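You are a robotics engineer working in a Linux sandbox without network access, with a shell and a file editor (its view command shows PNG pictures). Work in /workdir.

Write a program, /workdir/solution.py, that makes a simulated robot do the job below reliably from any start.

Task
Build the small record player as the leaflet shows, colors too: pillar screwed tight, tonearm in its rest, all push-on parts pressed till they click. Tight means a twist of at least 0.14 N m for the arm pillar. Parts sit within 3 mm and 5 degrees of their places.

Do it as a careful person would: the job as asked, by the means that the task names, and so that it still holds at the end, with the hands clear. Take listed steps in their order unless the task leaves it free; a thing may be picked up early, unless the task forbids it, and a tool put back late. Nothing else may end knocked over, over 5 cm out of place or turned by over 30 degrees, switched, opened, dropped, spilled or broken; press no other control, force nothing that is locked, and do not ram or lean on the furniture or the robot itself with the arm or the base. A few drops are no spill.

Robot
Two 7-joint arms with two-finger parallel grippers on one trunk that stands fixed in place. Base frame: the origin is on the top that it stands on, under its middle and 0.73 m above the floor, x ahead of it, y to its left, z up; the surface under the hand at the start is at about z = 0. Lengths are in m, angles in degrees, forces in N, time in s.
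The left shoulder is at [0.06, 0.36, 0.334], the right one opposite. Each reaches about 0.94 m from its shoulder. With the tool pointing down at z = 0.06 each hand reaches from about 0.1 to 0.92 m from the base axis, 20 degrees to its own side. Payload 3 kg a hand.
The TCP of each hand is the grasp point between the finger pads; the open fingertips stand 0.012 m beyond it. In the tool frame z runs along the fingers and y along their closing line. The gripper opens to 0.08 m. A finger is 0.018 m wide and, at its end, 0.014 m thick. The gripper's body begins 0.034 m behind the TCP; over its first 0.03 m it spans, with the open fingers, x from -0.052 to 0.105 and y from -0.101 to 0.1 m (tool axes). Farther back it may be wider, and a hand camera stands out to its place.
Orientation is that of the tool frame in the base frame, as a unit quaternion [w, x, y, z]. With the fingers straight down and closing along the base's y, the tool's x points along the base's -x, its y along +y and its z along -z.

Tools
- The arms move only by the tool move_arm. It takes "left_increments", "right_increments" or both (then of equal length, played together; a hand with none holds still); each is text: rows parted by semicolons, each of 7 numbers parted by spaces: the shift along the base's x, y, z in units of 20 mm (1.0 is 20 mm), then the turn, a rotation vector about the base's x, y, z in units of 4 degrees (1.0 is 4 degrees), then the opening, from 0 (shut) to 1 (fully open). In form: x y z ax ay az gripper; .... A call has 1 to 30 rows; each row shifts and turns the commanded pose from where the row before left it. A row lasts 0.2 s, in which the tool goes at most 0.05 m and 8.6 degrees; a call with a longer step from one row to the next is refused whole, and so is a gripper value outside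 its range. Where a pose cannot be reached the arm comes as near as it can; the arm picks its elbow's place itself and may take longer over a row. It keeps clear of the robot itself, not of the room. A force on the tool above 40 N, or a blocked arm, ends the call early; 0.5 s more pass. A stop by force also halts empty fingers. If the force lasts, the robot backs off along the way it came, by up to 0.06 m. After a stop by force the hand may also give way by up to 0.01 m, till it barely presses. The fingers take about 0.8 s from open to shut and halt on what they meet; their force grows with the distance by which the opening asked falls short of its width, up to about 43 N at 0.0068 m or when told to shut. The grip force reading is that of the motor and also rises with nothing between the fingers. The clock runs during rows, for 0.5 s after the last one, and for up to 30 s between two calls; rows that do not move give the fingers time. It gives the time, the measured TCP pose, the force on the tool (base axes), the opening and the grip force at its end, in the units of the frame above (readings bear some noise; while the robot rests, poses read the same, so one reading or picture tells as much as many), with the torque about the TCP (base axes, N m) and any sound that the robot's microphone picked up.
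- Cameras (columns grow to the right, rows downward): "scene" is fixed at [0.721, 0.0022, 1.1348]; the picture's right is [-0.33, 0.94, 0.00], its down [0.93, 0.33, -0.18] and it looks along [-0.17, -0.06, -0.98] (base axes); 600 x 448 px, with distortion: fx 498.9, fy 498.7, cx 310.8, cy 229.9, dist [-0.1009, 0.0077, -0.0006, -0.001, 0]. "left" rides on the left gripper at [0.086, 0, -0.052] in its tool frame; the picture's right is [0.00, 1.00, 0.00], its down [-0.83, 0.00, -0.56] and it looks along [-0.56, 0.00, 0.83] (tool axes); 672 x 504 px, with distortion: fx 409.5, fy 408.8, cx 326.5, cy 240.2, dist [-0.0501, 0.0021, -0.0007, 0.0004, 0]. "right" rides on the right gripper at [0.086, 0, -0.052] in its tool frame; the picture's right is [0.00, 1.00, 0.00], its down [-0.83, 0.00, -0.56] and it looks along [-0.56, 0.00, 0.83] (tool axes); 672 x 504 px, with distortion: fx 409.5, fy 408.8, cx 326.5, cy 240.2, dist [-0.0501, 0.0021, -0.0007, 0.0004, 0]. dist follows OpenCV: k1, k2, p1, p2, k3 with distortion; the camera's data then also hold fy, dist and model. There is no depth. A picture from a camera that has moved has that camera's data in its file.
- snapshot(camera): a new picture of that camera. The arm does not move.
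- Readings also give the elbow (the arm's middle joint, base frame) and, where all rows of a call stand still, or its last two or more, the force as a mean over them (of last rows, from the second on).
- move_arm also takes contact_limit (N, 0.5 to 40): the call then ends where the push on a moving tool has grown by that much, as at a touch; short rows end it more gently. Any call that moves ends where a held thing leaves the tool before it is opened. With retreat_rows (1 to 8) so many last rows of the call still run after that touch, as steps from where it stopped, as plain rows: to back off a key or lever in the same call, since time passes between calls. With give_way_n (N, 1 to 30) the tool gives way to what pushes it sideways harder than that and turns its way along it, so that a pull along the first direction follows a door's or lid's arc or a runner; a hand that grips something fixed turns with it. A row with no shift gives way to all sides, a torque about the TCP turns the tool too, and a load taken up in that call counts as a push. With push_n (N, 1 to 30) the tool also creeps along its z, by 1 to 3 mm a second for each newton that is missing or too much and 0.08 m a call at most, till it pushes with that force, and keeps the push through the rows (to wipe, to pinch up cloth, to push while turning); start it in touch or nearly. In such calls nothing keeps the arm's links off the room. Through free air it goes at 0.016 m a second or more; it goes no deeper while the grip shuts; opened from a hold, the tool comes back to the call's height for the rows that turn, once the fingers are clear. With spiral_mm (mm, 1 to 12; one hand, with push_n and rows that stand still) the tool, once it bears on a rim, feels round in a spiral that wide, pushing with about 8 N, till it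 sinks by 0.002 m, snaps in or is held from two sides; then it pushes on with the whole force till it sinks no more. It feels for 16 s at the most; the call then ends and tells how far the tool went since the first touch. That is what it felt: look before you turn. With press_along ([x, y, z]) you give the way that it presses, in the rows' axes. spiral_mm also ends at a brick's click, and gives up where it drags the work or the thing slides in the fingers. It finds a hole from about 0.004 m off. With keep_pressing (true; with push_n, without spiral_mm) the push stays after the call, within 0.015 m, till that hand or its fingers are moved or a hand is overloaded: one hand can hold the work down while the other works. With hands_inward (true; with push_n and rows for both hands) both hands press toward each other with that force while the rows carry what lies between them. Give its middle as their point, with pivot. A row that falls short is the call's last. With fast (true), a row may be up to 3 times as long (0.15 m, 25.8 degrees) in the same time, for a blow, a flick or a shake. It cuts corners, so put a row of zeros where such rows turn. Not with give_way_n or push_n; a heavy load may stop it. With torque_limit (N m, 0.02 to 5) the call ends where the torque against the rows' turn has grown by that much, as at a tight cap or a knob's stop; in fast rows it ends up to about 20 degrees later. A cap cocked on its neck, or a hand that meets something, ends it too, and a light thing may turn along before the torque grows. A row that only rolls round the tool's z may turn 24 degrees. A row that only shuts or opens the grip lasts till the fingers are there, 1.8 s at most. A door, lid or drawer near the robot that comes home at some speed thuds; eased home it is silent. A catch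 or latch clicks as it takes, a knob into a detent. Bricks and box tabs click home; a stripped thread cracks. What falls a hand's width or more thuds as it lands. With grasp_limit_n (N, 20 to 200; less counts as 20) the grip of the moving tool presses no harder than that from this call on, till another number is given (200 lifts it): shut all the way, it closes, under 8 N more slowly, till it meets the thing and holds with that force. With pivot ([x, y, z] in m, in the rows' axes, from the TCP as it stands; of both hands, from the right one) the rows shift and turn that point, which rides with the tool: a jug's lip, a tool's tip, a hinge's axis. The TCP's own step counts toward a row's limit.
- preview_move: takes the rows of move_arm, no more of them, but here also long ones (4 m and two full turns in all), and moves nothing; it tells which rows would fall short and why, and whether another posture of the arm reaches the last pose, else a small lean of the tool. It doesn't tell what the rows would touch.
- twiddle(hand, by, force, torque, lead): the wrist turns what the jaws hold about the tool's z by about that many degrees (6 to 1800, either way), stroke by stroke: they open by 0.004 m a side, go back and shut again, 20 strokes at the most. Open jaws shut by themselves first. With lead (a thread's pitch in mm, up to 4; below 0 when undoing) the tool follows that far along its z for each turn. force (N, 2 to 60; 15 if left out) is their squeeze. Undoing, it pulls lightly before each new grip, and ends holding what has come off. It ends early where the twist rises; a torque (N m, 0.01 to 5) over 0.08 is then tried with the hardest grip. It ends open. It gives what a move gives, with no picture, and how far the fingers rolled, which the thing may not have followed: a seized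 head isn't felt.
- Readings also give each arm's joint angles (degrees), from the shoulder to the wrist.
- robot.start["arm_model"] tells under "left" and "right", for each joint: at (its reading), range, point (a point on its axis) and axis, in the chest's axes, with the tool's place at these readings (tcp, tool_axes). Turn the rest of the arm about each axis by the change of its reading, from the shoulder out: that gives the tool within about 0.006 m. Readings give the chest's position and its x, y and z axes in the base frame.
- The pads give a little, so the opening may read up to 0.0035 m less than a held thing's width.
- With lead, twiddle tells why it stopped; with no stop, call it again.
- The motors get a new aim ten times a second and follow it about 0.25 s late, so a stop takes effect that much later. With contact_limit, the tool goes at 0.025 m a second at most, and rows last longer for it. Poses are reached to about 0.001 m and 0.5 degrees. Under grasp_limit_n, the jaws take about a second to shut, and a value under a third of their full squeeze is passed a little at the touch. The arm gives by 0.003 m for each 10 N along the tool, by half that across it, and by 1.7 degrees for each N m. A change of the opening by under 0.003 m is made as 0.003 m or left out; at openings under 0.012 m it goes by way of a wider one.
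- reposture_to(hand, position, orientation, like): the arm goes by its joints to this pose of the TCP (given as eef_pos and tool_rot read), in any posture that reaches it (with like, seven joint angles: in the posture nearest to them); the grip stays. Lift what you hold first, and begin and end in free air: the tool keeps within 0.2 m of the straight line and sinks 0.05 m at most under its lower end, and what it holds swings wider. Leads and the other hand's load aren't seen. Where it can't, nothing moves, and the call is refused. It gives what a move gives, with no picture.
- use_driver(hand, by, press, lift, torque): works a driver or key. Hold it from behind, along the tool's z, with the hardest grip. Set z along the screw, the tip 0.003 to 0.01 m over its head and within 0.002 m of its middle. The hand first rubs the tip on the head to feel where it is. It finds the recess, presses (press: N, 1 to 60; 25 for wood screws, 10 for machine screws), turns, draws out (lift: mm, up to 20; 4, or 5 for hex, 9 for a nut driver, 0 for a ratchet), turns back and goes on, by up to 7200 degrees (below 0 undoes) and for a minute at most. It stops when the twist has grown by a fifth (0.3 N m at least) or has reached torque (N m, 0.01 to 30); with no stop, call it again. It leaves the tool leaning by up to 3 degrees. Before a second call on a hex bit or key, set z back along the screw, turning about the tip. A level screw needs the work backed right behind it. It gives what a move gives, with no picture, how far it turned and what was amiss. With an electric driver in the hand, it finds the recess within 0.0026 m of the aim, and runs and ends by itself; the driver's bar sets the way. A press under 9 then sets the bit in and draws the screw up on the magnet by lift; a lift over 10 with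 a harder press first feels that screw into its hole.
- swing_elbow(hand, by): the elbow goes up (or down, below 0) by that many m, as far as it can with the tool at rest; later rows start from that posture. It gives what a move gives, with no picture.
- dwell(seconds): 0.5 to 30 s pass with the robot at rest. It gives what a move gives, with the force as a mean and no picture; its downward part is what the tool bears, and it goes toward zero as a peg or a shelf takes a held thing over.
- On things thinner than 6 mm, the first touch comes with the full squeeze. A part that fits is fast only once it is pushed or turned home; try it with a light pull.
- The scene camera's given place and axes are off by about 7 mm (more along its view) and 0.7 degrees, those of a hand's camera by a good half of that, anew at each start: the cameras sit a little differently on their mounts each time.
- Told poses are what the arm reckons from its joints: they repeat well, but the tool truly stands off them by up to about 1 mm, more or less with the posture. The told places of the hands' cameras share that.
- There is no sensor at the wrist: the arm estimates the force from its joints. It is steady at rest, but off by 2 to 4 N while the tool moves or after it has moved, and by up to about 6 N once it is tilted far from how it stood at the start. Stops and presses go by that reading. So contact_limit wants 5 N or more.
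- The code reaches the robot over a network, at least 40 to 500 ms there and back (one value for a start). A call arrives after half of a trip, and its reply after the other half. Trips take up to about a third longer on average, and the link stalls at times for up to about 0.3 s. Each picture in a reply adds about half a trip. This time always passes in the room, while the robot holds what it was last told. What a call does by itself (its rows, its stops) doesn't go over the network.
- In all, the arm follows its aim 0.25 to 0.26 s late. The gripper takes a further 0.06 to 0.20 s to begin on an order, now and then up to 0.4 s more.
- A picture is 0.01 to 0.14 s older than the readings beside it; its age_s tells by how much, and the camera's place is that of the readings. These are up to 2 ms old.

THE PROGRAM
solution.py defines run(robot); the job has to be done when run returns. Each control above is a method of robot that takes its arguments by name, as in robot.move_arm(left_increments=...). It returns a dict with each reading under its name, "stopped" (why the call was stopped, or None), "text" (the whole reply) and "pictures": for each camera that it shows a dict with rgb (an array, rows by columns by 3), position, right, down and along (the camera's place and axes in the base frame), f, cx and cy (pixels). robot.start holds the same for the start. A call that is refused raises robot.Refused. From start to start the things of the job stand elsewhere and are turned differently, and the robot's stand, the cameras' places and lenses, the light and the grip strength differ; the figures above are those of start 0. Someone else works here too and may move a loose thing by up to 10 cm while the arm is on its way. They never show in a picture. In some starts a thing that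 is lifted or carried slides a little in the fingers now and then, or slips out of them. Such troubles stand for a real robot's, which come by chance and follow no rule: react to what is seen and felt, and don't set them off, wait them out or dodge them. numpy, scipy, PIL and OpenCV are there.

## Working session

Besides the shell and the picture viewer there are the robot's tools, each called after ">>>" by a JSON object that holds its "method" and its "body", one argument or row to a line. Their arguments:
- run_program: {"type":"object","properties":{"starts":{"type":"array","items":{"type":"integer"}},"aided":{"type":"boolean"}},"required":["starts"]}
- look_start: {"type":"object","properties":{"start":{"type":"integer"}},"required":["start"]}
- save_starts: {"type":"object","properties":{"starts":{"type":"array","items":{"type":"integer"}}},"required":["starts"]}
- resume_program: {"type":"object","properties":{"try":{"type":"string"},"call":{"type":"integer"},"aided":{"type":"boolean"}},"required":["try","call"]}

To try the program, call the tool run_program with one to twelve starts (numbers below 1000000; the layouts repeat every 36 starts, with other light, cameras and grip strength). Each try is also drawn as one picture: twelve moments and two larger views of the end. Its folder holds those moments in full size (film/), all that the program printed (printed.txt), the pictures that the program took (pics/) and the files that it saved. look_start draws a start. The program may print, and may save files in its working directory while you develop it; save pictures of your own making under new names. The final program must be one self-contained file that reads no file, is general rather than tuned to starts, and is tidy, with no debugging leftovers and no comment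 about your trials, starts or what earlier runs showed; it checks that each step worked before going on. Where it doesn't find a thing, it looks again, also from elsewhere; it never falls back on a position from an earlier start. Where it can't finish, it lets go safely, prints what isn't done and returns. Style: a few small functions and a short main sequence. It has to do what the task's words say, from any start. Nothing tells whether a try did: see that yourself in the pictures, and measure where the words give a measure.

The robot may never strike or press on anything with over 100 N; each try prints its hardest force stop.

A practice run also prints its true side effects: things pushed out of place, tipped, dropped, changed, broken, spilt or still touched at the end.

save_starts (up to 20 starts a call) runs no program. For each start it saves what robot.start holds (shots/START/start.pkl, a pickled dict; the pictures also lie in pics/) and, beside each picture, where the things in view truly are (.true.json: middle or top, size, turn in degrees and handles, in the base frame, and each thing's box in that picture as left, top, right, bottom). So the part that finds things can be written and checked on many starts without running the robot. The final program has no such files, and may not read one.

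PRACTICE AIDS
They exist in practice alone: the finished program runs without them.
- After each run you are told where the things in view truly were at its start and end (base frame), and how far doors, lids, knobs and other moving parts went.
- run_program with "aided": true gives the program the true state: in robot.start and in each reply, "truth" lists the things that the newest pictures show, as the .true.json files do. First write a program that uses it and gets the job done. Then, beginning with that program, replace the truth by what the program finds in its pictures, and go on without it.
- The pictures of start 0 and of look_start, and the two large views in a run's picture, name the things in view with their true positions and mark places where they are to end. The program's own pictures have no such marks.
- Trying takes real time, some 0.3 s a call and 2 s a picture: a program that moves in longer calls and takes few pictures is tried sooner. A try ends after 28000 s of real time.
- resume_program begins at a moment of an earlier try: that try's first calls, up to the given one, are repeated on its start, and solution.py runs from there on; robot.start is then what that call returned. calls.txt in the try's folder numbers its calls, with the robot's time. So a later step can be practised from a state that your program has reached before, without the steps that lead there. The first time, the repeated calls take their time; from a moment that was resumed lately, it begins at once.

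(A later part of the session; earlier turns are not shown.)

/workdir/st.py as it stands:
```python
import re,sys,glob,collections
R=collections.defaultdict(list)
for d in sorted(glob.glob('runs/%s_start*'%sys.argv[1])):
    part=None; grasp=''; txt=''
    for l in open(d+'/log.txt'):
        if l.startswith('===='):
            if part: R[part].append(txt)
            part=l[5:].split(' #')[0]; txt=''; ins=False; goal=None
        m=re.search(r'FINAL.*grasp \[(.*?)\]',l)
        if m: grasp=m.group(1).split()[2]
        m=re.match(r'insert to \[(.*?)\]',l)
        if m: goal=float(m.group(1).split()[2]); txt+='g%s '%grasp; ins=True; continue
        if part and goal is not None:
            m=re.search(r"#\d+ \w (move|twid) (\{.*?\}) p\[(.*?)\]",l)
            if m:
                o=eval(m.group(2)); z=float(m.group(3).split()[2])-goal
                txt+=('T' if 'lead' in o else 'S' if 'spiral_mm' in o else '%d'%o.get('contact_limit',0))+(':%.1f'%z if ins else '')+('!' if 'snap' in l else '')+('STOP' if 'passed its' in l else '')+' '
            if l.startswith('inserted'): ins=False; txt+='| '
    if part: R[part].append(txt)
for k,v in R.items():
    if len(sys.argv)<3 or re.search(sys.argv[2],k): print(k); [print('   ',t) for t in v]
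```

>>> {"method": "run_program", "body": {
  "starts": [254,255,257,260,264,269,271,281,284,287],
  "aided": true
}}

```text
start 254: the program ran to its end; ended at 1569 s after 841 calls; force stops 0; side effects: none; picture: runs/019_start254/film.png
truly, at the start (base frame, m): idler wheel middle [0.676, -0.381, 0.014], turned 35.0 degrees; bearing bush middle [0.515, -0.237, 0.02], turned -4.0 degrees; player platter middle [0.383, -0.312, 0.031], turned -90.0 degrees; record weight middle [0.584, -0.344, 0.018], turned 33.0 degrees; kit tonearm middle [0.433, 0.24, 0.02], turned -70.0 degrees; counterweight middle [0.459, 0.378, 0.016], turned 162.0 degrees; speaker unit middle [0.384, 0.42, 0.021], turned 22.0 degrees; motor pulley middle [0.557, -0.253, 0.016], turned 9.0 degrees; idler cap middle [0.702, -0.222, 0.014], turned 106.0 degrees; arm pillar middle [0.669, -0.114, 0.023], turned -158.0 degrees; arm rest middle [0.428, 0.34, 0.017], turned -149.0 degrees; pivot cap middle [0.692, 0.27, 0.016], turned 76.0 degrees; speaker grille middle [0.567, 0.405, 0.017], turned 134.0 degrees; ribbed knob middle [0.647, 0.209, 0.019], turned 107.0 degrees; ribbed knob middle [0.695, 0.087, 0.019], turned 82.0 degrees; player plinth middle [0.516, 0.0, 0.058], turned 90.0 degrees
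truly, at the end (base frame, m): player platter middle [0.516, -0.072, 0.07], turned -97.0 degrees; record weight middle [0.516, -0.073, 0.101], turned 31.0 degrees; kit tonearm middle [0.503, 0.056, 0.085], turned 91.0 degrees; counterweight middle [0.428, 0.055, 0.088], turned 168.0 degrees; arm pillar middle [0.46, 0.056, 0.073], turned 57.0 degrees; arm rest middle [0.535, 0.056, 0.061], turned -90.0 degrees; pivot cap middle [0.46, 0.056, 0.098], turned 81.0 degrees; speaker grille middle [0.475, 0.125, 0.054], turned 135.0 degrees; ribbed knob middle [0.57, 0.097, 0.055], turned 112.0 degrees; ribbed knob middle [0.57, 0.143, 0.055], turned 118.0 degrees; address label middle [0.41, -0.51, 0.077], turned 90.0 degrees; red shorts middle [0.346, 0.579, 0.034], its own corners (two of the hem, then the upper outer ends) [[0.392, 0.569, 0.001], [0.383, 0.698, 0.001], [0.279, 0.697, 0.005], [0.253, 0.549, 0.002]], the middle of its top edge [0.326, 0.655, 0.001], 18% lying open; label feeder middle [0.384, -0.51, 0.04], turned 90.0 degrees; carton leaflet middle [0.191, -0.83, 0.135], turned 90.0 degrees; small brown carton back top flap middle [0.451, -0.74, 0.013], turned to 0.0 degrees (shut 90.0, open 0.0); treat box middle [0.552, -0.555, 0.018], turned 93.0 degrees
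truly, parts that move: small brown carton back top flap turns from 90 (shut) to 0 (open) degrees: 0 at the start, 0 to 0 on the way, 0 at the end

start 255: the program ran to its end; ended at 1598 s after 747 calls; force stops 0; side effects: none; picture: runs/019_start255/film.png
truly, at the start (base frame, m): idler wheel middle [0.699, -0.377, 0.014], turned -38.0 degrees; bearing bush middle [0.579, -0.263, 0.02], turned -168.0 degrees; player platter middle [0.439, -0.297, 0.031], turned 90.0 degrees; record weight middle [0.705, -0.159, 0.018], turned -90.0 degrees; kit tonearm middle [0.447, 0.222, 0.02], turned 90.0 degrees; counterweight middle [0.323, 0.38, 0.007], turned -109.0 degrees; speaker unit middle [0.503, 0.412, 0.018], turned 174.0 degrees; motor pulley middle [0.645, -0.188, 0.016], turned -65.0 degrees; idler cap middle [0.354, -0.15, 0.014], turned 25.0 degrees; arm pillar middle [0.655, 0.011, 0.023], turned 122.0 degrees; arm rest middle [0.33, 0.31, 0.009], turned 88.0 degrees; pivot cap middle [0.66, 0.223, 0.016], turned -64.0 degrees; speaker grille middle [0.527, 0.314, 0.018], turned -166.0 degrees; ribbed knob middle [0.565, 0.207, 0.019], turned -36.0 degrees; ribbed knob middle [0.332, 0.242, 0.01], turned -20.0 degrees; player plinth middle [0.516, 0.0, 0.058], turned 90.0 degrees
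truly, at the end (base frame, m): player platter middle [0.516, -0.072, 0.07], turned 90.0 degrees; record weight middle [0.516, -0.072, 0.101], turned -91.0 degrees; kit tonearm middle [0.504, 0.057, 0.085], turned 90.0 degrees; counterweight middle [0.429, 0.056, 0.088], turned 161.0 degrees; arm pillar middle [0.461, 0.056, 0.073], turned -7.0 degrees; arm rest middle [0.536, 0.056, 0.061], turned 90.0 degrees; pivot cap middle [0.461, 0.056, 0.098], turned -66.0 degrees; speaker grille middle [0.476, 0.125, 0.054], turned -165.0 degrees; ribbed knob middle [0.571, 0.097, 0.055], turned -39.0 degrees; ribbed knob middle [0.571, 0.143, 0.055], turned -17.0 degrees; address label middle [0.41, -0.51, 0.077], turned 90.0 degrees; red shorts middle [0.346, 0.579, 0.034], its own corners (two of the hem, then the upper outer ends) [[0.392, 0.569, 0.001], [0.383, 0.698, 0.001], [0.279, 0.697, 0.005], [0.253, 0.549, 0.002]], the middle of its top edge [0.326, 0.655, 0.001], 18% lying open; label feeder middle [0.384, -0.51, 0.04], turned 90.0 degrees; carton leaflet middle [0.191, -0.83, 0.135], turned 90.0 degrees; small brown carton back top flap middle [0.451, -0.74, 0.013], turned to 0.0 degrees (shut 90.0, open 0.0); treat box middle [0.552, -0.555, 0.018], turned 93.0 degrees
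truly, parts that move: small brown carton back top flap turns from 90 (shut) to 0 (open) degrees: 0 at the start, 0 to 0 on the way, 0 at the end

start 257: the program ran to its end; ended at 1500 s after 831 calls; force stops 0; side effects: none; picture: runs/019_start257/film.png
truly, at the start (base frame, m): idler wheel middle [0.691, -0.451, 0.014], turned 131.0 degrees; bearing bush middle [0.757, -0.308, 0.02], turned -30.0 degrees; player platter middle [0.489, -0.397, 0.031], turned 90.0 degrees; record weight middle [0.632, -0.383, 0.018], turned -179.0 degrees; kit tonearm middle [0.487, 0.116, 0.02], turned -102.0 degrees; counterweight middle [0.747, 0.264, 0.016], turned 33.0 degrees; speaker unit middle [0.67, 0.319, 0.021], turned -168.0 degrees; motor pulley middle [0.702, -0.331, 0.016], turned 178.0 degrees; idler cap middle [0.626, -0.445, 0.014], turned 107.0 degrees; arm pillar middle [0.706, 0.023, 0.023], turned 152.0 degrees; arm rest middle [0.38, 0.287, 0.008], turned -35.0 degrees; pivot cap middle [0.728, 0.151, 0.016], turned 21.0 degrees; speaker grille middle [0.544, 0.248, 0.018], turned -144.0 degrees; ribbed knob middle [0.689, 0.114, 0.019], turned 42.0 degrees; ribbed knob middle [0.56, 0.171, 0.019], turned 167.0 degrees; player plinth middle [0.566, -0.1, 0.058], turned 90.0 degrees
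truly, at the end (base frame, m): player platter middle [0.566, -0.172, 0.07], turned 94.0 degrees; record weight middle [0.566, -0.172, 0.101], turned -174.0 degrees; kit tonearm middle [0.553, -0.044, 0.085], turned 91.0 degrees; counterweight middle [0.478, -0.045, 0.088], turned 34.0 degrees; arm pillar middle [0.51, -0.044, 0.073], turned 72.0 degrees; arm rest middle [0.585, -0.044, 0.061], turned 89.0 degrees; pivot cap middle [0.51, -0.044, 0.098], turned 18.0 degrees; speaker grille middle [0.525, 0.025, 0.054], turned -141.0 degrees; ribbed knob middle [0.62, -0.003, 0.055], turned 44.0 degrees; ribbed knob middle [0.62, 0.043, 0.055], turned 167.0 degrees; address label middle [0.46, -0.61, 0.077], turned 90.0 degrees; label feeder middle [0.434, -0.61, 0.04], turned 90.0 degrees; red shorts middle [0.396, 0.479, 0.034], its own corners (two of the hem, then the upper outer ends) [[0.442, 0.469, 0.001], [0.433, 0.598, 0.001], [0.329, 0.597, 0.005], [0.303, 0.449, 0.002]], the middle of its top edge [0.376, 0.555, 0.001], 18% lying open; carton leaflet middle [0.241, -0.93, 0.135], turned 90.0 degrees; small brown carton right top flap middle [0.505, -0.81, 0.006], turned to -0.0 degrees (shut 90.0, open 0.0); treat box middle [0.602, -0.655, 0.018], turned 93.0 degrees
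truly, parts that move: small brown carton right top flap turns from 90 (shut) to 0 (open) degrees: -0 at the start, -0 to -0 on the way, -0 at the end

start 260: the program ran to its end; ended at 2024 s after 984 calls; force stops 0; side effects: none; picture: runs/019_start260/film.png
truly, at the start (base frame, m): idler wheel middle [0.576, -0.183, 0.014], turned -58.0 degrees; bearing bush middle [0.708, 0.019, 0.02], turned -48.0 degrees; player platter middle [0.385, -0.278, 0.031], turned 102.0 degrees; record weight middle [0.565, -0.273, 0.018], turned -92.0 degrees; kit tonearm middle [0.447, 0.272, 0.02], turned 90.0 degrees; counterweight middle [0.645, 0.429, 0.016], turned 133.0 degrees; speaker unit middle [0.64, 0.52, 0.013], turned -100.0 degrees; motor pulley middle [0.724, -0.18, 0.007], turned -2.0 degrees; idler cap middle [0.656, -0.078, 0.014], turned -18.0 degrees; arm pillar middle [0.676, 0.179, 0.023], turned 159.0 degrees; arm rest middle [0.367, 0.381, 0.017], turned -1.0 degrees; pivot cap middle [0.366, 0.333, 0.016], turned 173.0 degrees; speaker grille middle [0.481, 0.425, 0.018], turned -134.0 degrees; ribbed knob middle [0.632, 0.265, 0.019], turned 170.0 degrees; ribbed knob middle [0.645, 0.335, 0.019], turned -85.0 degrees; player plinth middle [0.516, 0.05, 0.058], turned 90.0 degrees
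truly, at the end (base frame, m): player platter middle [0.515, -0.021, 0.07], turned 95.0 degrees; record weight middle [0.516, -0.022, 0.101], turned -96.0 degrees; kit tonearm middle [0.503, 0.107, 0.085], turned 90.0 degrees; counterweight middle [0.428, 0.106, 0.088], turned 136.0 degrees; arm pillar middle [0.461, 0.106, 0.073], turned -38.0 degrees; arm rest middle [0.536, 0.106, 0.061], turned 91.0 degrees; pivot cap middle [0.461, 0.106, 0.098], turned 139.0 degrees; speaker grille middle [0.476, 0.175, 0.054], turned -125.0 degrees; ribbed knob middle [0.571, 0.147, 0.055], turned 178.0 degrees; ribbed knob middle [0.571, 0.193, 0.055], turned -88.0 degrees; red shorts middle [0.346, 0.629, 0.034], its own corners (two of the hem, then the upper outer ends) [[0.392, 0.619, 0.001], [0.383, 0.748, 0.001], [0.279, 0.747, 0.005], [0.253, 0.599, 0.002]], the middle of its top edge [0.326, 0.705, 0.001], 18% lying open; address label middle [0.41, -0.46, 0.077], turned 90.0 degrees; carton leaflet middle [0.191, -0.78, 0.135], turned 90.0 degrees; label feeder middle [0.384, -0.46, 0.04], turned 90.0 degrees; small brown carton back top flap middle [0.451, -0.69, 0.013], turned to 0.0 degrees (shut 90.0, open 0.0); small brown carton back wall middle [0.54, -0.69, 0.013], turned to 178.0 degrees (shut 90.0, open 0.0)
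truly, parts that move: small brown carton back top flap turns from 90 (shut) to 0 (open) degrees: 0 at the start, 0 to 0 on the way, 0 at the end; small brown carton back wall turns from 90 (shut) to 0 (open) degrees: 178 at the start, 178 to 178 on the way, 178 at the end

start 264: the program ran to its end; ended at 1811 s after 905 calls; force stops 0; side effects: none; picture: runs/019_start264/film.png
truly, at the start (base frame, m): idler wheel middle [0.609, -0.36, 0.014], turned -89.0 degrees; bearing bush middle [0.56, -0.411, 0.016], turned 45.0 degrees; player platter middle [0.401, -0.33, 0.031], turned 93.0 degrees; record weight middle [0.59, -0.285, 0.018], turned 150.0 degrees; kit tonearm middle [0.447, 0.222, 0.02], turned 90.0 degrees; counterweight middle [0.592, 0.456, 0.007], turned 75.0 degrees; speaker unit middle [0.383, 0.444, 0.013], turned 7.0 degrees; motor pulley middle [0.704, -0.394, 0.016], turned -123.0 degrees; idler cap middle [0.711, 0.07, 0.014], turned 175.0 degrees; arm pillar middle [0.683, 0.193, 0.023], turned -82.0 degrees; arm rest middle [0.38, 0.412, 0.009], turned 0.0 degrees; pivot cap middle [0.694, 0.137, 0.016], turned -47.0 degrees; speaker grille middle [0.461, 0.301, 0.018], turned -124.0 degrees; ribbed knob middle [0.591, 0.22, 0.019], turned 90.0 degrees; ribbed knob middle [0.368, 0.051, 0.019], turned -173.0 degrees; player plinth middle [0.516, 0.0, 0.058], turned 90.0 degrees
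truly, at the end (base frame, m): player platter middle [0.516, -0.072, 0.07], turned 91.0 degrees; record weight middle [0.516, -0.073, 0.101], turned 146.0 degrees; kit tonearm middle [0.503, 0.056, 0.085], turned 91.0 degrees; counterweight middle [0.428, 0.054, 0.088], turned 73.0 degrees; arm pillar middle [0.46, 0.055, 0.073], turned 60.0 degrees; arm rest middle [0.535, 0.056, 0.061], turned 90.0 degrees; pivot cap middle [0.46, 0.055, 0.098], turned -51.0 degrees; speaker grille middle [0.475, 0.124, 0.054], turned 180.0 degrees; ribbed knob middle [0.57, 0.097, 0.055], turned 103.0 degrees; ribbed knob middle [0.57, 0.143, 0.055], turned 143.0 degrees; address label middle [0.41, -0.51, 0.077], turned 90.0 degrees; red shorts middle [0.346, 0.579, 0.034], its own corners (two of the hem, then the upper outer ends) [[0.392, 0.569, 0.001], [0.383, 0.698, 0.001], [0.279, 0.697, 0.005], [0.253, 0.549, 0.002]], the middle of its top edge [0.326, 0.655, 0.001], 18% lying open; label feeder middle [0.384, -0.51, 0.04], turned 90.0 degrees; carton leaflet middle [0.191, -0.83, 0.135], turned 90.0 degrees; small brown carton back top flap middle [0.451, -0.74, 0.013], turned to 0.0 degrees (shut 90.0, open 0.0); treat box middle [0.552, -0.555, 0.018], turned 93.0 degrees
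truly, parts that move: small brown carton back top flap turns from 90 (shut) to 0 (open) degrees: 0 at the start, 0 to 0 on the way, 0 at the end

start 269: the program ran to its end; ended at 1439 s after 764 calls; force stops 0; side effects: none; picture: runs/019_start269/film.png
truly, at the start (base frame, m): idler wheel middle [0.756, -0.318, 0.014], turned -81.0 degrees; bearing bush middle [0.413, 0.068, 0.02], turned 34.0 degrees; player platter middle [0.489, -0.247, 0.031], turned 90.0 degrees; record weight middle [0.664, -0.32, 0.018], turned 65.0 degrees; kit tonearm middle [0.497, 0.272, 0.02], turned 90.0 degrees; counterweight middle [0.47, 0.444, 0.016], turned -87.0 degrees; speaker unit middle [0.538, 0.51, 0.013], turned -53.0 degrees; motor pulley middle [0.756, -0.176, 0.016], turned -72.0 degrees; idler cap middle [0.708, 0.119, 0.014], turned -65.0 degrees; arm pillar middle [0.667, 0.323, 0.023], turned -55.0 degrees; arm rest middle [0.429, 0.432, 0.017], turned -87.0 degrees; pivot cap middle [0.591, 0.323, 0.016], turned -172.0 degrees; speaker grille middle [0.716, 0.408, 0.018], turned 91.0 degrees; ribbed knob middle [0.669, 0.278, 0.019], turned 24.0 degrees; ribbed knob middle [0.454, 0.333, 0.019], turned -88.0 degrees; player plinth middle [0.566, 0.05, 0.058], turned 90.0 degrees
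truly, at the end (base frame, m): player platter middle [0.566, -0.022, 0.07], turned 90.0 degrees; record weight middle [0.566, -0.022, 0.101], turned 60.0 degrees; kit tonearm middle [0.554, 0.106, 0.085], turned 90.0 degrees; counterweight middle [0.479, 0.106, 0.088], turned -44.0 degrees; arm pillar middle [0.511, 0.106, 0.073], turned 46.0 degrees; arm rest middle [0.586, 0.106, 0.061], turned -90.0 degrees; pivot cap middle [0.511, 0.106, 0.098], turned 176.0 degrees; speaker grille middle [0.526, 0.175, 0.054], turned 98.0 degrees; ribbed knob middle [0.621, 0.147, 0.055], turned 33.0 degrees; ribbed knob middle [0.621, 0.193, 0.055], turned -82.0 degrees; carton leaflet middle [0.241, -0.78, 0.135], turned 90.0 degrees; red shorts middle [0.396, 0.629, 0.034], its own corners (two of the hem, then the upper outer ends) [[0.442, 0.619, 0.001], [0.433, 0.748, 0.001], [0.329, 0.747, 0.005], [0.303, 0.599, 0.002]], the middle of its top edge [0.376, 0.705, 0.001], 18% lying open; address label middle [0.46, -0.46, 0.077], turned 90.0 degrees; label feeder middle [0.434, -0.46, 0.04], turned 90.0 degrees; small brown carton back top flap middle [0.501, -0.69, 0.013], turned to 0.0 degrees (shut 90.0, open 0.0); small brown carton right top flap middle [0.505, -0.66, 0.006], turned to -0.0 degrees (shut 90.0, open 0.0)
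truly, parts that move: small brown carton back top flap turns from 90 (shut) to 0 (open) degrees: 0 at the start, 0 to 0 on the way, 0 at the end; small brown carton right top flap turns from 90 (shut) to 0 (open) degrees: -0 at the start, -0 to -0 on the way, -0 at the end

start 271: the program ran to its end; ended at 1464 s after 760 calls; force stops 0; side effects: none; picture: runs/019_start271/film.png
truly, at the start (base frame, m): idler wheel middle [0.698, -0.313, 0.014], turned -172.0 degrees; bearing bush middle [0.658, 0.018, 0.02], turned -103.0 degrees; player platter middle [0.439, -0.297, 0.031], turned 90.0 degrees; record weight middle [0.622, -0.36, 0.018], turned 33.0 degrees; kit tonearm middle [0.378, 0.063, 0.02], turned -7.0 degrees; counterweight middle [0.633, 0.358, 0.016], turned -161.0 degrees; speaker unit middle [0.419, 0.386, 0.022], turned -80.0 degrees; motor pulley middle [0.582, -0.249, 0.016], turned -168.0 degrees; idler cap middle [0.68, -0.1, 0.014], turned -149.0 degrees; arm pillar middle [0.699, 0.093, 0.023], turned 149.0 degrees; pivot cap middle [0.681, 0.286, 0.016], turned 135.0 degrees; speaker grille middle [0.521, 0.479, 0.009], turned 45.0 degrees; ribbed knob middle [0.537, 0.241, 0.019], turned -10.0 degrees; ribbed knob middle [0.713, 0.35, 0.019], turned -39.0 degrees; player plinth middle [0.516, 0.0, 0.058], turned 90.0 degrees; brown project board middle [0.531, 0.0, 0.012], turned 90.0 degrees
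truly, at the end (base frame, m): player platter middle [0.516, -0.072, 0.07], turned 90.0 degrees; record weight middle [0.516, -0.072, 0.101], turned 49.0 degrees; kit tonearm middle [0.504, 0.056, 0.085], turned 91.0 degrees; counterweight middle [0.429, 0.056, 0.088], turned -166.0 degrees; arm pillar middle [0.461, 0.056, 0.073], turned -23.0 degrees; arm rest middle [0.536, 0.056, 0.061], turned 89.0 degrees; pivot cap middle [0.461, 0.056, 0.098], turned 135.0 degrees; speaker grille middle [0.476, 0.125, 0.054], turned 4.0 degrees; ribbed knob middle [0.571, 0.097, 0.055], turned -10.0 degrees; ribbed knob middle [0.571, 0.143, 0.055], turned -32.0 degrees; address label middle [0.41, -0.51, 0.077], turned 90.0 degrees; red shorts middle [0.346, 0.579, 0.034], its own corners (two of the hem, then the upper outer ends) [[0.392, 0.569, 0.001], [0.383, 0.698, 0.001], [0.279, 0.697, 0.005], [0.253, 0.549, 0.002]], the middle of its top edge [0.326, 0.655, 0.001], 18% lying open; label feeder middle [0.384, -0.51, 0.04], turned 90.0 degrees; carton leaflet middle [0.191, -0.83, 0.135], turned 90.0 degrees; small brown carton right top flap middle [0.455, -0.71, 0.006], turned to -0.0 degrees (shut 90.0, open 0.0); small brown carton back top flap middle [0.451, -0.74, 0.013], turned to 0.0 degrees (shut 90.0, open 0.0)
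truly, parts that move: small brown carton right top flap turns from 90 (shut) to 0 (open) degrees: -0 at the start, -0 to -0 on the way, -0 at the end; small brown carton back top flap turns from 90 (shut) to 0 (open) degrees: 0 at the start, 0 to 0 on the way, 0 at the end

start 281: the program ran to its end; ended at 1378 s after 715 calls; force stops 0; side effects: none; picture: runs/019_start281/film.png
truly, at the start (base frame, m): idler wheel middle [0.574, -0.16, 0.014], turned -71.0 degrees; bearing bush middle [0.714, 0.03, 0.02], turned -31.0 degrees; player platter middle [0.439, -0.247, 0.031], turned 90.0 degrees; record weight middle [0.577, -0.234, 0.018], turned -11.0 degrees; kit tonearm middle [0.421, 0.294, 0.02], turned -90.0 degrees; counterweight middle [0.572, 0.512, 0.007], turned -74.0 degrees; speaker unit middle [0.673, 0.535, 0.013], turned -173.0 degrees; motor pulley middle [0.697, -0.065, 0.016], turned -84.0 degrees; idler cap middle [0.715, -0.357, 0.009], turned -8.0 degrees; arm pillar middle [0.651, 0.092, 0.023], turned 136.0 degrees; pivot cap middle [0.676, 0.184, 0.016], turned 114.0 degrees; speaker grille middle [0.491, 0.429, 0.018], turned 103.0 degrees; ribbed knob middle [0.561, 0.281, 0.019], turned 178.0 degrees; ribbed knob middle [0.366, 0.165, 0.019], turned 48.0 degrees; player plinth middle [0.516, 0.05, 0.058], turned 90.0 degrees; brown project board middle [0.531, 0.05, 0.012], turned 90.0 degrees
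truly, at the end (base frame, m): player platter middle [0.515, -0.022, 0.07], turned 97.0 degrees; record weight middle [0.516, -0.022, 0.101], turned -14.0 degrees; kit tonearm middle [0.502, 0.106, 0.085], turned 91.0 degrees; counterweight middle [0.427, 0.105, 0.088], turned -70.0 degrees; arm pillar middle [0.46, 0.106, 0.073], turned 21.0 degrees; arm rest middle [0.535, 0.106, 0.061], turned -90.0 degrees; pivot cap middle [0.46, 0.106, 0.098], turned 121.0 degrees; speaker grille middle [0.474, 0.175, 0.054], turned 103.0 degrees; ribbed knob middle [0.569, 0.147, 0.055], turned 173.0 degrees; ribbed knob middle [0.569, 0.193, 0.055], turned 93.0 degrees; red shorts middle [0.346, 0.629, 0.034], its own corners (two of the hem, then the upper outer ends) [[0.392, 0.619, 0.001], [0.383, 0.748, 0.001], [0.279, 0.747, 0.005], [0.253, 0.599, 0.002]], the middle of its top edge [0.326, 0.705, 0.001], 18% lying open; address label middle [0.41, -0.46, 0.077], turned 90.0 degrees; carton leaflet middle [0.191, -0.78, 0.135], turned 90.0 degrees; label feeder middle [0.384, -0.46, 0.04], turned 90.0 degrees; small brown carton back top flap middle [0.451, -0.69, 0.013], turned to 0.0 degrees (shut 90.0, open 0.0); small brown carton right top flap middle [0.455, -0.66, 0.006], turned to -0.0 degrees (shut 90.0, open 0.0)
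truly, parts that move: small brown carton back top flap turns from 90 (shut) to 0 (open) degrees: 0 at the start, 0 to 0 on the way, 0 at the end; small brown carton right top flap turns from 90 (shut) to 0 (open) degrees: -0 at the start, -0 to -0 on the way, -0 at the end

start 284: the program ran to its end; ended at 1822 s after 891 calls; force stops 0; side effects: none; picture: runs/019_start284/film.png
truly, at the start (base frame, m): idler wheel middle [0.661, -0.353, 0.014], turned -45.0 degrees; bearing bush middle [0.638, -0.425, 0.02], turned -155.0 degrees; player platter middle [0.439, -0.397, 0.031], turned 90.0 degrees; record weight middle [0.656, -0.26, 0.018], turned 102.0 degrees; kit tonearm middle [0.711, -0.023, 0.02], turned -5.0 degrees; counterweight middle [0.606, 0.248, 0.016], turned -139.0 degrees; speaker unit middle [0.442, 0.24, 0.022], turned -97.0 degrees; motor pulley middle [0.553, -0.346, 0.016], turned 177.0 degrees; idler cap middle [0.579, -0.43, 0.014], turned 17.0 degrees; arm pillar middle [0.548, 0.186, 0.023], turned 94.0 degrees; arm rest middle [0.394, 0.32, 0.009], turned -40.0 degrees; pivot cap middle [0.358, 0.183, 0.016], turned 125.0 degrees; speaker grille middle [0.545, 0.342, 0.009], turned 163.0 degrees; ribbed knob middle [0.597, 0.105, 0.019], turned -99.0 degrees; ribbed knob middle [0.426, 0.186, 0.019], turned -93.0 degrees; player plinth middle [0.516, -0.1, 0.058], turned 90.0 degrees
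truly, at the end (base frame, m): player platter middle [0.516, -0.172, 0.07], turned 84.0 degrees; record weight middle [0.516, -0.172, 0.101], turned 109.0 degrees; kit tonearm middle [0.504, -0.044, 0.085], turned 91.0 degrees; counterweight middle [0.429, -0.045, 0.088], turned -140.0 degrees; arm pillar middle [0.461, -0.044, 0.073], turned 12.0 degrees; arm rest middle [0.536, -0.044, 0.061], turned -91.0 degrees; pivot cap middle [0.461, -0.044, 0.098], turned 121.0 degrees; speaker grille middle [0.476, 0.025, 0.054], turned 165.0 degrees; ribbed knob middle [0.571, -0.003, 0.055], turned -109.0 degrees; ribbed knob middle [0.571, 0.043, 0.055], turned -95.0 degrees; address label middle [0.41, -0.61, 0.077], turned 90.0 degrees; label feeder middle [0.384, -0.61, 0.04], turned 90.0 degrees; red shorts middle [0.347, 0.478, 0.032], its own corners (two of the hem, then the upper outer ends) [[0.392, 0.469, 0.001], [0.382, 0.599, 0.001], [0.278, 0.597, 0.006], [0.253, 0.449, 0.002]], the middle of its top edge [0.326, 0.555, 0.001], 18% lying open; treat box middle [0.552, -0.655, 0.018], turned 93.0 degrees; toy fish middle [0.553, -0.565, 0.013], turned 175.0 degrees; small brown carton right top flap middle [0.455, -0.81, 0.006], turned to -0.0 degrees (shut 90.0, open 0.0)
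truly, parts that move: small brown carton right top flap turns from 90 (shut) to 0 (open) degrees: -0 at the start, -0 to -0 on the way, -0 at the end

start 287: the program ran to its end; ended at 1484 s after 793 calls; force stops 0; side effects: none; picture: runs/019_start287/film.png
truly, at the start (base frame, m): idler wheel middle [0.592, -0.351, 0.014], turned -7.0 degrees; bearing bush middle [0.701, 0.062, 0.02], turned 36.0 degrees; player platter middle [0.439, -0.297, 0.031], turned 90.0 degrees; record weight middle [0.657, -0.02, 0.018], turned 12.0 degrees; kit tonearm middle [0.447, 0.222, 0.02], turned 90.0 degrees; counterweight middle [0.638, 0.324, 0.016], turned -142.0 degrees; motor pulley middle [0.595, -0.411, 0.008], turned 139.0 degrees; idler cap middle [0.655, -0.16, 0.014], turned -44.0 degrees; arm pillar middle [0.507, 0.272, 0.023], turned 70.0 degrees; arm rest middle [0.555, 0.428, 0.008], turned -114.0 degrees; pivot cap middle [0.705, 0.128, 0.016], turned -177.0 degrees; speaker grille middle [0.382, 0.39, 0.018], turned -48.0 degrees; ribbed knob middle [0.607, 0.207, 0.019], turned -93.0 degrees; ribbed knob middle [0.582, 0.249, 0.019], turned -9.0 degrees; player plinth middle [0.516, 0.0, 0.058], turned 90.0 degrees; brown project board middle [0.531, 0.0, 0.012], turned 90.0 degrees
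truly, at the end (base frame, m): player platter middle [0.516, -0.072, 0.07], turned 90.0 degrees; record weight middle [0.516, -0.072, 0.101], turned 6.0 degrees; kit tonearm middle [0.505, 0.056, 0.085], turned 90.0 degrees; counterweight middle [0.43, 0.056, 0.088], turned -165.0 degrees; arm pillar middle [0.461, 0.056, 0.073], turned 14.0 degrees; arm rest middle [0.536, 0.056, 0.061], turned -90.0 degrees; pivot cap middle [0.461, 0.056, 0.098], turned 179.0 degrees; speaker grille middle [0.476, 0.125, 0.054], turned -30.0 degrees; ribbed knob middle [0.571, 0.097, 0.055], turned -102.0 degrees; ribbed knob middle [0.571, 0.143, 0.055], turned -14.0 degrees; address label middle [0.41, -0.51, 0.077], turned 90.0 degrees; red shorts middle [0.346, 0.579, 0.034], its own corners (two of the hem, then the upper outer ends) [[0.392, 0.569, 0.001], [0.383, 0.698, 0.001], [0.279, 0.697, 0.005], [0.253, 0.549, 0.002]], the middle of its top edge [0.326, 0.655, 0.001], 18% lying open; label feeder middle [0.384, -0.51, 0.04], turned 90.0 degrees; carton leaflet middle [0.191, -0.83, 0.135], turned 90.0 degrees; small brown carton right top flap middle [0.455, -0.71, 0.006], turned to -0.0 degrees (shut 90.0, open 0.0); small brown carton back top flap middle [0.451, -0.74, 0.013], turned to 0.0 degrees (shut 90.0, open 0.0)
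truly, parts that move: small brown carton right top flap turns from 90 (shut) to 0 (open) degrees: -0 at the start, -0 to -0 on the way, -0 at the end; small brown carton back top flap turns from 90 (shut) to 0 (open) degrees: 0 at the start, 0 to 0 on the way, 0 at the end
```

```bash
cd /workdir; ./sm 019; python st.py 019 | tail -20 | cut -c1-200
```

```text
runs/019_start254 END wall 1760 cpu 177 calls 841 rss 365
runs/019_start255 END wall 1712 cpu 104 calls 747 rss 362
runs/019_start257 END wall 1698 cpu 111 calls 831 rss 354
      1 PRINT Trying again: the bearing bush is not where it was
      1 PRINT Trying again: the hand met something on its way to the tonearm
      1 PRINT Trying again: the tonearm slid in the fingers
runs/019_start260 END wall 2175 cpu 198 calls 984 rss 361
      1 PRINT Trying again: the arm rest is not where it was
      1 PRINT Trying again: the left arm lost it
      2 PRINT Trying again: the tonearm slid in the fingers
runs/019_start264 END wall 1969 cpu 168 calls 905 rss 364
      1 PRINT Trying again: the right arm lost it
runs/019_start269 END wall 1562 cpu 95 calls 764 rss 354
      1 PRINT Trying again: the motor pulley is not where it was
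runs/019_start271 END wall 1654 cpu 97 calls 760 rss 354
runs/019_start281 END wall 1568 cpu 104 calls 715 rss 353
runs/019_start284 END wall 2054 cpu 193 calls 891 rss 368
      2 PRINT Trying again: the left arm lost it
runs/019_start287 END wall 1627 cpu 98 calls 793 rss 353
      1    REFUSED reposture_to [593.7  48.4 133.7] it found no way there; nothing moved
      1 PRINT Trying again: the counterweight has moved
      1 PRINT Trying again: the counterweight is not where it was
    g19.9 7:0.9 16:-0.5! | 
    g16.9 7:1.5 16:1.2 | 7 16 26! 
    g16.9 7:0.9 16:-0.3! | 
    g16.9 7:1.1 16:1.1 | 7 16 26! 
    g16.9 7:0.5 16:0.5 | 7 16 26! 
    g16.9 7:0.8 16:0.7 | 7 16! 
    g16.9 7:1.0 16:0.9 | 7 16 26! 
    g18.4 7:0.7 16:0.6 | 7 16! 
    g18.4 7:0.4 16:0.4 | 7 16 26! 
grille
    g18.4 7:1.5 16:-0.5! | 
    g16.9 7:8.3 S:0.8 16:-0.4! | 
    g16.9 7:2.7 16:0.9 | 7 16 26! 
    g16.9 7:0.7 16:0.4 | 7 16 26! 
    g16.9 7:0.4 16:0.4 | 7 16 26! 
    g16.9 7:0.5 16:-0.9! | 
    g16.9 7:1.0 16:0.9 | 7 16 26! 
    g16.9 7:1.2 16:0.2! | 
    g16.9 7:0.6 16:0.5 | 7 16 26! 
    g16.9 7:0.5 16:0.4 | 7 16 26! 
```

```bash
cd /workdir && W=190 ./lg 019_start257 tonearm; W=190 ./lg 019_start260 tonearm
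```

```text
==== tonearm #481 wall 1133
locate fit 1.28 [528.7 107. 8.6] t0 y168 TRUE d[0.1 0.4 1.] t0 y-102.0
plan_for left FINAL lean 0>0 room 2,8 worth 6.5 grasp [0. 0. 13.9] goal [510. -44.2 75.1] t0 y0
 #496 l move {'cl': 9} p[528.6 107.1 28.8] w28.6 F[-2.4 -0.4 0.6] Tz0.12 row 9: CONTACT
PRINT Trying again: the hand met something on its way to the tonearm
locate fit 1.31 [528.8 107.2 8.6] t0 y168 TRUE d[0.1 0.3 1.] t0 y-102.0
plan_for left FINAL lean 0>0 room 2,8 worth 5.8 grasp [0. 0. 15.4] goal [510. -44.2 75.1] t0 y0
 #514 l move {'cl': 9} p[529.4 107.8 27.5] w28.9 F[-1.2 0.6 0.9] Tz0.16 row 10: CONTACT
 #515 l move p[529.3 107.8 27.4] w19.0 F[-1.1 -0.3 0.] Tz0.18 
seen_in_hand v516 change [-5.7 -0.1 1.9][0. -5.1 0.2] fit 1.21 TRUE d[0.6 -0.6 1.1] t0 y-101.0
seen_in_hand v520 change [4.9 0.4 -2.9][-0. 5.7 -0.6] fit 1.18 TRUE d[5.8 -0.1 5.6] t0 y91.0
slide 3.31
 #526 l move {'cl': 7} p[528.6 107.3 27.4] w19.0 F[-1.4 0.5 0.2] Tz0.06 
PRINT Trying again: the tonearm slid in the fingers
locate fit 1.29 [528.5 107.3 8.2] t0 y169 TRUE d[-0.5 0.4 1.3] t0 y-101.0
plan_for left FINAL lean 0>0 room 2,8 worth 4.2 grasp [0. 0. 18.4] goal [510. -44.2 75.1] t0 y0
 #544 l move {'cl': 9} p[528.8 107.5 27.6] w28.4 F[-1. 0.4 2.] Tz0.21 
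 #545 l move p[528.8 107.5 27.5] w19.0 F[-0.5 -0.4 -0.2] Tz0.23 
seen_in_hand v546 change [0.2 -0.1 -0.8][-0. 0.5 -0.1] fit 1.14 TRUE d[0.1 0.1 1.3] t0 y-101.0
seen_in_hand v550 change [0.1 -0.1 0.1][0.1 0.2 -0.1] fit 1.00 TRUE d[-0.3 -0.4 -0.1] t0 y90.0
slide 0.27
refit 1 [-0. -0.3 -0.][-0. 0. -0.]
insert to [509.7 -44.4 94.4]
 #552 l move {'cl': 7} p[510.4 -44.4 94.2] w19.0 F[-1.3 0.9 -0.3] Tz0.25 
inserted: off [0.7 0. -0.2] clicks 0 False
refit 4 [-0.2 0.3 0.][0. 0. 0.]
seat_error fit 1.17 [-0.4 -0.1 -0.4][0.7 -0. 0.3] TRUE d[0.4 -0.1 0.4] t0 y90.0
==== tonearm #638 wall 1588
locate fit 1.15 [403.2 272.4 8.6] t0 y0 TRUE d[1.1 -0.4 1.] t0 y90.0
plan_for left FINAL lean 0>0 room 12,8 worth 4.2 grasp [0. 0. 18.4] goal [460.1 106.5 75.3] t0 y-0
 #651 l move {'cl': 9} p[403. 271.6 27.] w35.0 F[0.3 -0.6 1.3] Tz0.02 
 #652 l move p[403. 271.7 27.] w19.0 F[0.3 -0.7 1.6] Tz0.03 
seen_in_hand v653 change [-3.5 0.1 0.7][0. -4.6 -0.2] fit 1.05 TRUE d[1.2 -0.4 0.9] t0 y90.0
seen_in_hand v657 change [3. -0.3 -1.1][-0. 5.9 0.4] fit 1.17 TRUE d[4. -0.1 4.2] t1 y90.0
slide 2.77
 #663 l move {'cl': 7} p[403.1 272.3 26.8] w19.0 F[2.9 0.6 0.1] Tz0.04 
PRINT Trying again: the tonearm slid in the fingers
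locate fit 1.21 [403.1 273.1 8.6] t0 y-0 TRUE d[1.1 0. 0.9] t0 y90.0
plan_for left FINAL lean 0>0 room 12,8 worth 4.2 grasp [0. 0. 18.4] goal [460.1 106.5 75.3] t0 y-0
 #681 l move {'cl': 9} p[403.4 273.5 27.4] w35.0 F[2.5 0.1 2.1] Tz0.06 
 #682 l move p[403.4 273.6 27.4] w19.0 F[2.5 0.2 2.2] Tz0.04 
seen_in_hand v683 change [-3.6 -0.1 0.3][0. -4.7 0.2] fit 1.06 TRUE d[1.3 -0.9 0.8] t0 y89.0
seen_in_hand v687 change [3.5 -0.2 -1.5][-0. 5.6 0.4] fit 1.11 TRUE d[4.2 -0.1 5.2] t0 y90.0
slide 2.80
 #693 l move {'cl': 7} p[403.9 273.1 27.4] w19.0 F[2.1 -0.6 0.6] Tz-0.05 
PRINT Trying again: the tonearm slid in the fingers
locate fit 1.19 [403.5 273.7 8.5] t0 y-1 TRUE d[1.7 -0.1 1.] t0 y89.0
plan_for left FINAL lean 0>0 room 12,8 worth 3.5 grasp [0. 0. 19.9] goal [460.1 106.5 75.3] t0 y-0
 #711 l move {'cl': 9} p[403.4 274.1 27.6] w35.4 F[2.6 0.2 1.8] Tz0.09 
 #712 l move p[403.4 274.1 27.7] w19.0 F[2.5 0.4 1.7] Tz0.08 
seen_in_hand v713 change [-2.7 -0.2 0.6][0. -4. 0.3] fit 1.06 TRUE d[1.9 -1.1 0.9] t0 y89.0
seen_in_hand v717 change [2.7 -0.2 -1.3][-0. 5. 0.3] fit 1.09 TRUE d[3.9 -0.4 4.] t0 y90.0
slide 2.36
refit 1 [0. 0. 0.][0. -0. -0.1]
insert to [460.1 106.6 94.5]
 #719 l move {'cl': 7} p[460.4 106.3 116.7] w19.0 F[3.3 -0.3 1.1] Tz0.03 row 9: CONTACT
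 #720 l move {'push_n': 10, 'spiral_mm': 4} p[459.7 106. 93.8] w19.0 F[1.4 0. 3.3] Tz0.04 went: [-0.0006, -0.0002, -0.0222] / row 10: it sank and bears again, or is held from two sides
inserted: off [-0.4 -0.6 -0.7] clicks 0 False
refit 4 [0.1 -0.1 0.][0. 0. 0.1]
seat_error fit 1.12 [0.1 0. -0.1][-0.3 0.1 -0.2] TRUE d[1.1 -0.5 0.3] t0 y90.0
```

```bash
cd /workdir && for s in 260 264 284; do echo == $s; W=170 ./lg 019_start$s | grep -B3 -A4 "^ #.*held thing left" | grep -v "^PRINT"; done; for s in 254 255 260 264 284; do echo $s $(grep -E "^====|^plan_for" runs/019_start$s/log.txt | awk '/^====/{if(n>1)printf "%s:%d ",p,n; p=$2$3; n=0} /^plan_for/{n++} END{if(n>1)printf "%s:%d",p,n}'); done
```

```text
== 260
 #479 l move {'cl': 9} p[395.5 370.1 66.3] w33.7 F[2.6 0.7 1.2] Tz-0.10 
 #480 l move p[395.5 370.2 66.4] w18.4 F[2.6 0.9 1.2] Tz-0.10 
seen_in_hand v481 change [-0.6 -0.1 -0.2][0.2 -0.1 -0.6] fit 0.81 TRUE d[0.3 -1.1 -0.] t1 y-105.0
 #483 l repo p[467.3 295.5 133.5] w0.0 F[0.8 -0.3 0.5] Tz-0.05 stopped: the held thing left the tool
survey #526 plinth [515. 50. 45.2] t0 y-0 missing [] weak [] (35s)
locate fit 1.00 [457.2 310.2 9.2] t0 y-67 TRUE d[0.8 -0.2 -0.2] t0 y-156.0
plan_for right FINAL lean 0>0 room 22,12 worth 3.0 grasp [0. 0. 60.9] goal [535. 106. 33.1] t0 y180
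== 264
plan_for right FINAL lean 0>0 room 22,4 worth 6.0 grasp [0. 0. 16.9] goal [462.5 -100.6 45.1] t0 y60
 #164 r move {'cl': 9} p[561.8 -151.4 61.9] w28.5 F[-1.2 0.8 0.7] Tz0.27 
seen_in_hand v166 change [-3.3 -0. 1.4][-0. -0.4 -0.] fit 1.09 TRUE d[-0.3 -0.6 0.3] t0 y-103.0
 #168 r repo p[461.4 -99.7 102.3] w0.0 F[-0.2 1.2 -0.3] Tz-0.06 stopped: the held thing left the tool
survey #211 plinth [515.8 -0.4 45.2] t0 y0 missing [] weak [] (32s)
locate fit 1.17 [462.3 -100.8 45.8] t0 y16 TRUE d[-0.3 -0.2 0.2] t0 y-88.0
plan_for right FINAL lean 0>0 room 4,4 worth 6.0 grasp [0. 0. 16.9] goal [461.9 -101. 45.2] t0 y30
== 284
 #303 l move {'cl': 9} p[401. 328.2 17.] w24.4 F[0.8 -0.3 1.1] Tz0.12 
 #304 l move p[401. 328.3 17.1] w14.5 F[0.9 -1. -0.7] Tz0.00 
seen_in_hand v305 change [-0. -0.1 -0.4][-0. 0.1 0.3] fit 1.20 TRUE d[-0.4 0.4 -0.3] t87 y-40.0
 #307 l repo p[417.9 321.9 97.3] w0.0 F[1.6 -1.4 0.3] Tz0.12 heard: thud / stopped: the held thing left the tool
survey #350 plinth [516.8 -99.7 45.] t0 y-0 missing [] weak [] (35s)
locate fit 0.80 [415.4 354.9 8.1] t90 y-111 TRUE d[0.1 0.1 -0.1] t90 y71.0
plan_for left step lean 49>48 room -4,4 worth 2.7 grasp [-10. -0.7 13.4] goal [582.8 224.5 17.3] t90 y-150
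--
 #617 l move {'cl': 9} p[442.6 239.9 37.1] w64.9 F[0.4 0.6 1.5] Tz-0.02 
 #618 l move p[442.6 239.9 37.1] w48.4 F[0.7 0.1 1.3] Tz-0.02 
seen_in_hand v619 change [-0.4 0. -0.1][-0.1 -0.2 0.] fit 1.46 TRUE d[-0. 0.8 0.6] t0 y-97.0
 #621 l repo p[478.9 43.9 97.2] w0.0 F[0. 0.6 -1.] Tz-0.12 stopped: the held thing left the tool
survey #664 plinth [516.9 -99.7 45.] t0 y-0 missing [] weak [] (32s)
locate fit 1.40 [438.5 96.5 24.6] t62 y127 TRUE d[-0.7 0.5 -0.6] t61 y-177.0
plan_for left step lean 27>36 room 12,22 worth 6.5 grasp [0.2 0. 29.6] goal [546.8 200.3 9.4] t0 y-8
254 motorpulley:2 armrest:3 armpillar:2 speaker#628:3
255 motorpulley:2 armrest:3 armpillar:2 counterweight#486:2
260 motorpulley:3 armrest:9 armpillar:2 tonearm#638:3
264 bearingbush:2 motorpulley:4 armrest:3 armpillar:2 speaker#679:2
284 motorpulley:2 armrest:4 armpillar:2 speaker#603:3
```

```bash
cd /workdir && W=150 ./lg 019_start260 "arm rest" | grep -v -E "^ #.*(move p|'cl': 9\} .*Tz\S+ *$)|^seen_in|^refit" | head -60
```

```text
==== arm rest #327 wall 774
locate fit 1.08 [366.5 409.4 17.8] t90 y-0 TRUE d[0.4 -0.4 -0.7] t90 y-1.0
plan_for left step lean 15>12 room 8,12 worth -1.2 grasp [-10.6 2.6 1.3] goal [565.9 94.6 53.] t90 y90
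slide 5.94
 #350 l move {'cl': 7} p[567.8 93.9 64.6] w8.5 F[2.2 -0.3 3.3] Tz-0.02 
locate fit 1.09 [565.9 94.3 53.5] t90 y90 TRUE d[1.1 -0. -0.4] t90 y90.0
plan_for left step lean 42>48 room 12,22 worth 7.1 grasp [-7.9 2.3 35.3] goal [396.3 369.1 11.4] t0 y170
slide 0.35
 #375 l move {'cl': 7} p[403.9 366.2 47.4] w14.6 F[2.3 1.4 -1.8] Tz0.10 
PRINT Trying again: the arm rest is not where it was
locate fit 1.05 [361.7 351.5 17.3] t90 y-167 TRUE d[0.6 -0.7 -0.3] t90 y-167.0
plan_for NONE (12s)
plan_for left step lean 18>18 room 8,22 worth 5.6 grasp [-0.4 -3.1 15.5] goal [515.6 199.8 45.3] t0 y7
locate fit 1.38 [365.6 333.4 8.] t0 y2 TRUE d[0.4 -0.4 1.5] t0 y173.0
plan_for left step lean 18>18 room 8,22 worth 5.2 grasp [-1.1 -2.9 16.8] goal [515.6 199.8 45.3] t0 y-10
slide 0.06
 #415 l move {'cl': 7} p[513.7 197.9 62.6] w15.0 F[0.5 1. 2.5] Tz-0.01 
locate fit 1.07 [361.7 351.3 17.2] t90 y-167 TRUE d[0.6 -0.6 -0.2] t90 y-167.0
plan_for left step lean 20>0 room 8,12 worth -8.7 grasp [7.8 0.6 28.] goal [565.9 94.6 55.2] t90 y90
slide 0.34
 #439 l move {'cl': 7} p[594.1 99.9 60.9] w55.1 F[1.3 0. 2.7] Tz0.04 
locate fit 1.12 [565.2 84.2 53.5] t90 y-89 TRUE d[0.8 -0.3 -0.4] t90 y90.0
plan_for left step lean 42>48 room 12,22 worth 7.1 grasp [7.9 -2.3 35.3] goal [396.2 370.2 11.4] t0 y-10
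slide 0.34
 #463 l move {'cl': 7} p[403.7 365.8 46.5] w15.0 F[1. 2.2 -0.3] Tz0.31 
locate fit 0.90 [394.8 370.7 11.3] t0 y-15 TRUE d[0.2 -0.6 -0.3] t0 y-105.0
plan_for left FINAL lean 0>0 room 22,6 worth 6.0 grasp [0. 0. 54.9] goal [535.4 105.8 33.2] t0 y180
 #483 l repo p[467.3 295.5 133.5] w0.0 F[0.8 -0.3 0.5] Tz-0.05 stopped: the held thing left the tool
PRINT Trying again: the left arm did not get where it was sent: stopped: the held thing left the tool
survey #526 plinth [515. 50. 45.2] t0 y-0 missing [] weak [] (35s)
locate fit 1.00 [457.2 310.2 9.2] t0 y-67 TRUE d[0.8 -0.2 -0.2] t0 y-156.0
plan_for right FINAL lean 0>0 room 22,12 worth 3.0 grasp [0. 0. 60.9] goal [535. 106. 33.1] t0 y180
slide 0.23
insert to [535.5 106. 94.3]
 #550 r move {'cl': 7} p[535.9 106.8 95.4] w18.0 F[-1. -0.6 -0.7] Tz0.07 row 11: CONTACT
 #551 r move {'cl': 16} p[536.5 106.8 95.5] w18.0 F[-0.3 -0.9 -0.4] Tz0.05 row 11: CONTACT
inserted: off [1. 0.8 1.2] clicks 0 False
seat_error fit 0.85 [-0.3 0.1 1.1][0.4 0.1 1.] TRUE d[0.9 -0.1 0.9] t0 y91.0
 #566 r move {'cl': 7} p[534.9 106.4 102.8] w8.5 F[-1.5 -1.7 0.2] Tz0.14 
 #567 r move {'cl': 16} p[535.5 107. 102.] w8.5 F[0.4 0.6 -1.3] Tz0.11 heard: snap / row 12: CONTACT
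seat_error fit 0.88 [-0. 0.1 0.1][0.3 -0. 0.9] TRUE d[0.8 -0.2 -0.1] t0 y91.0
```

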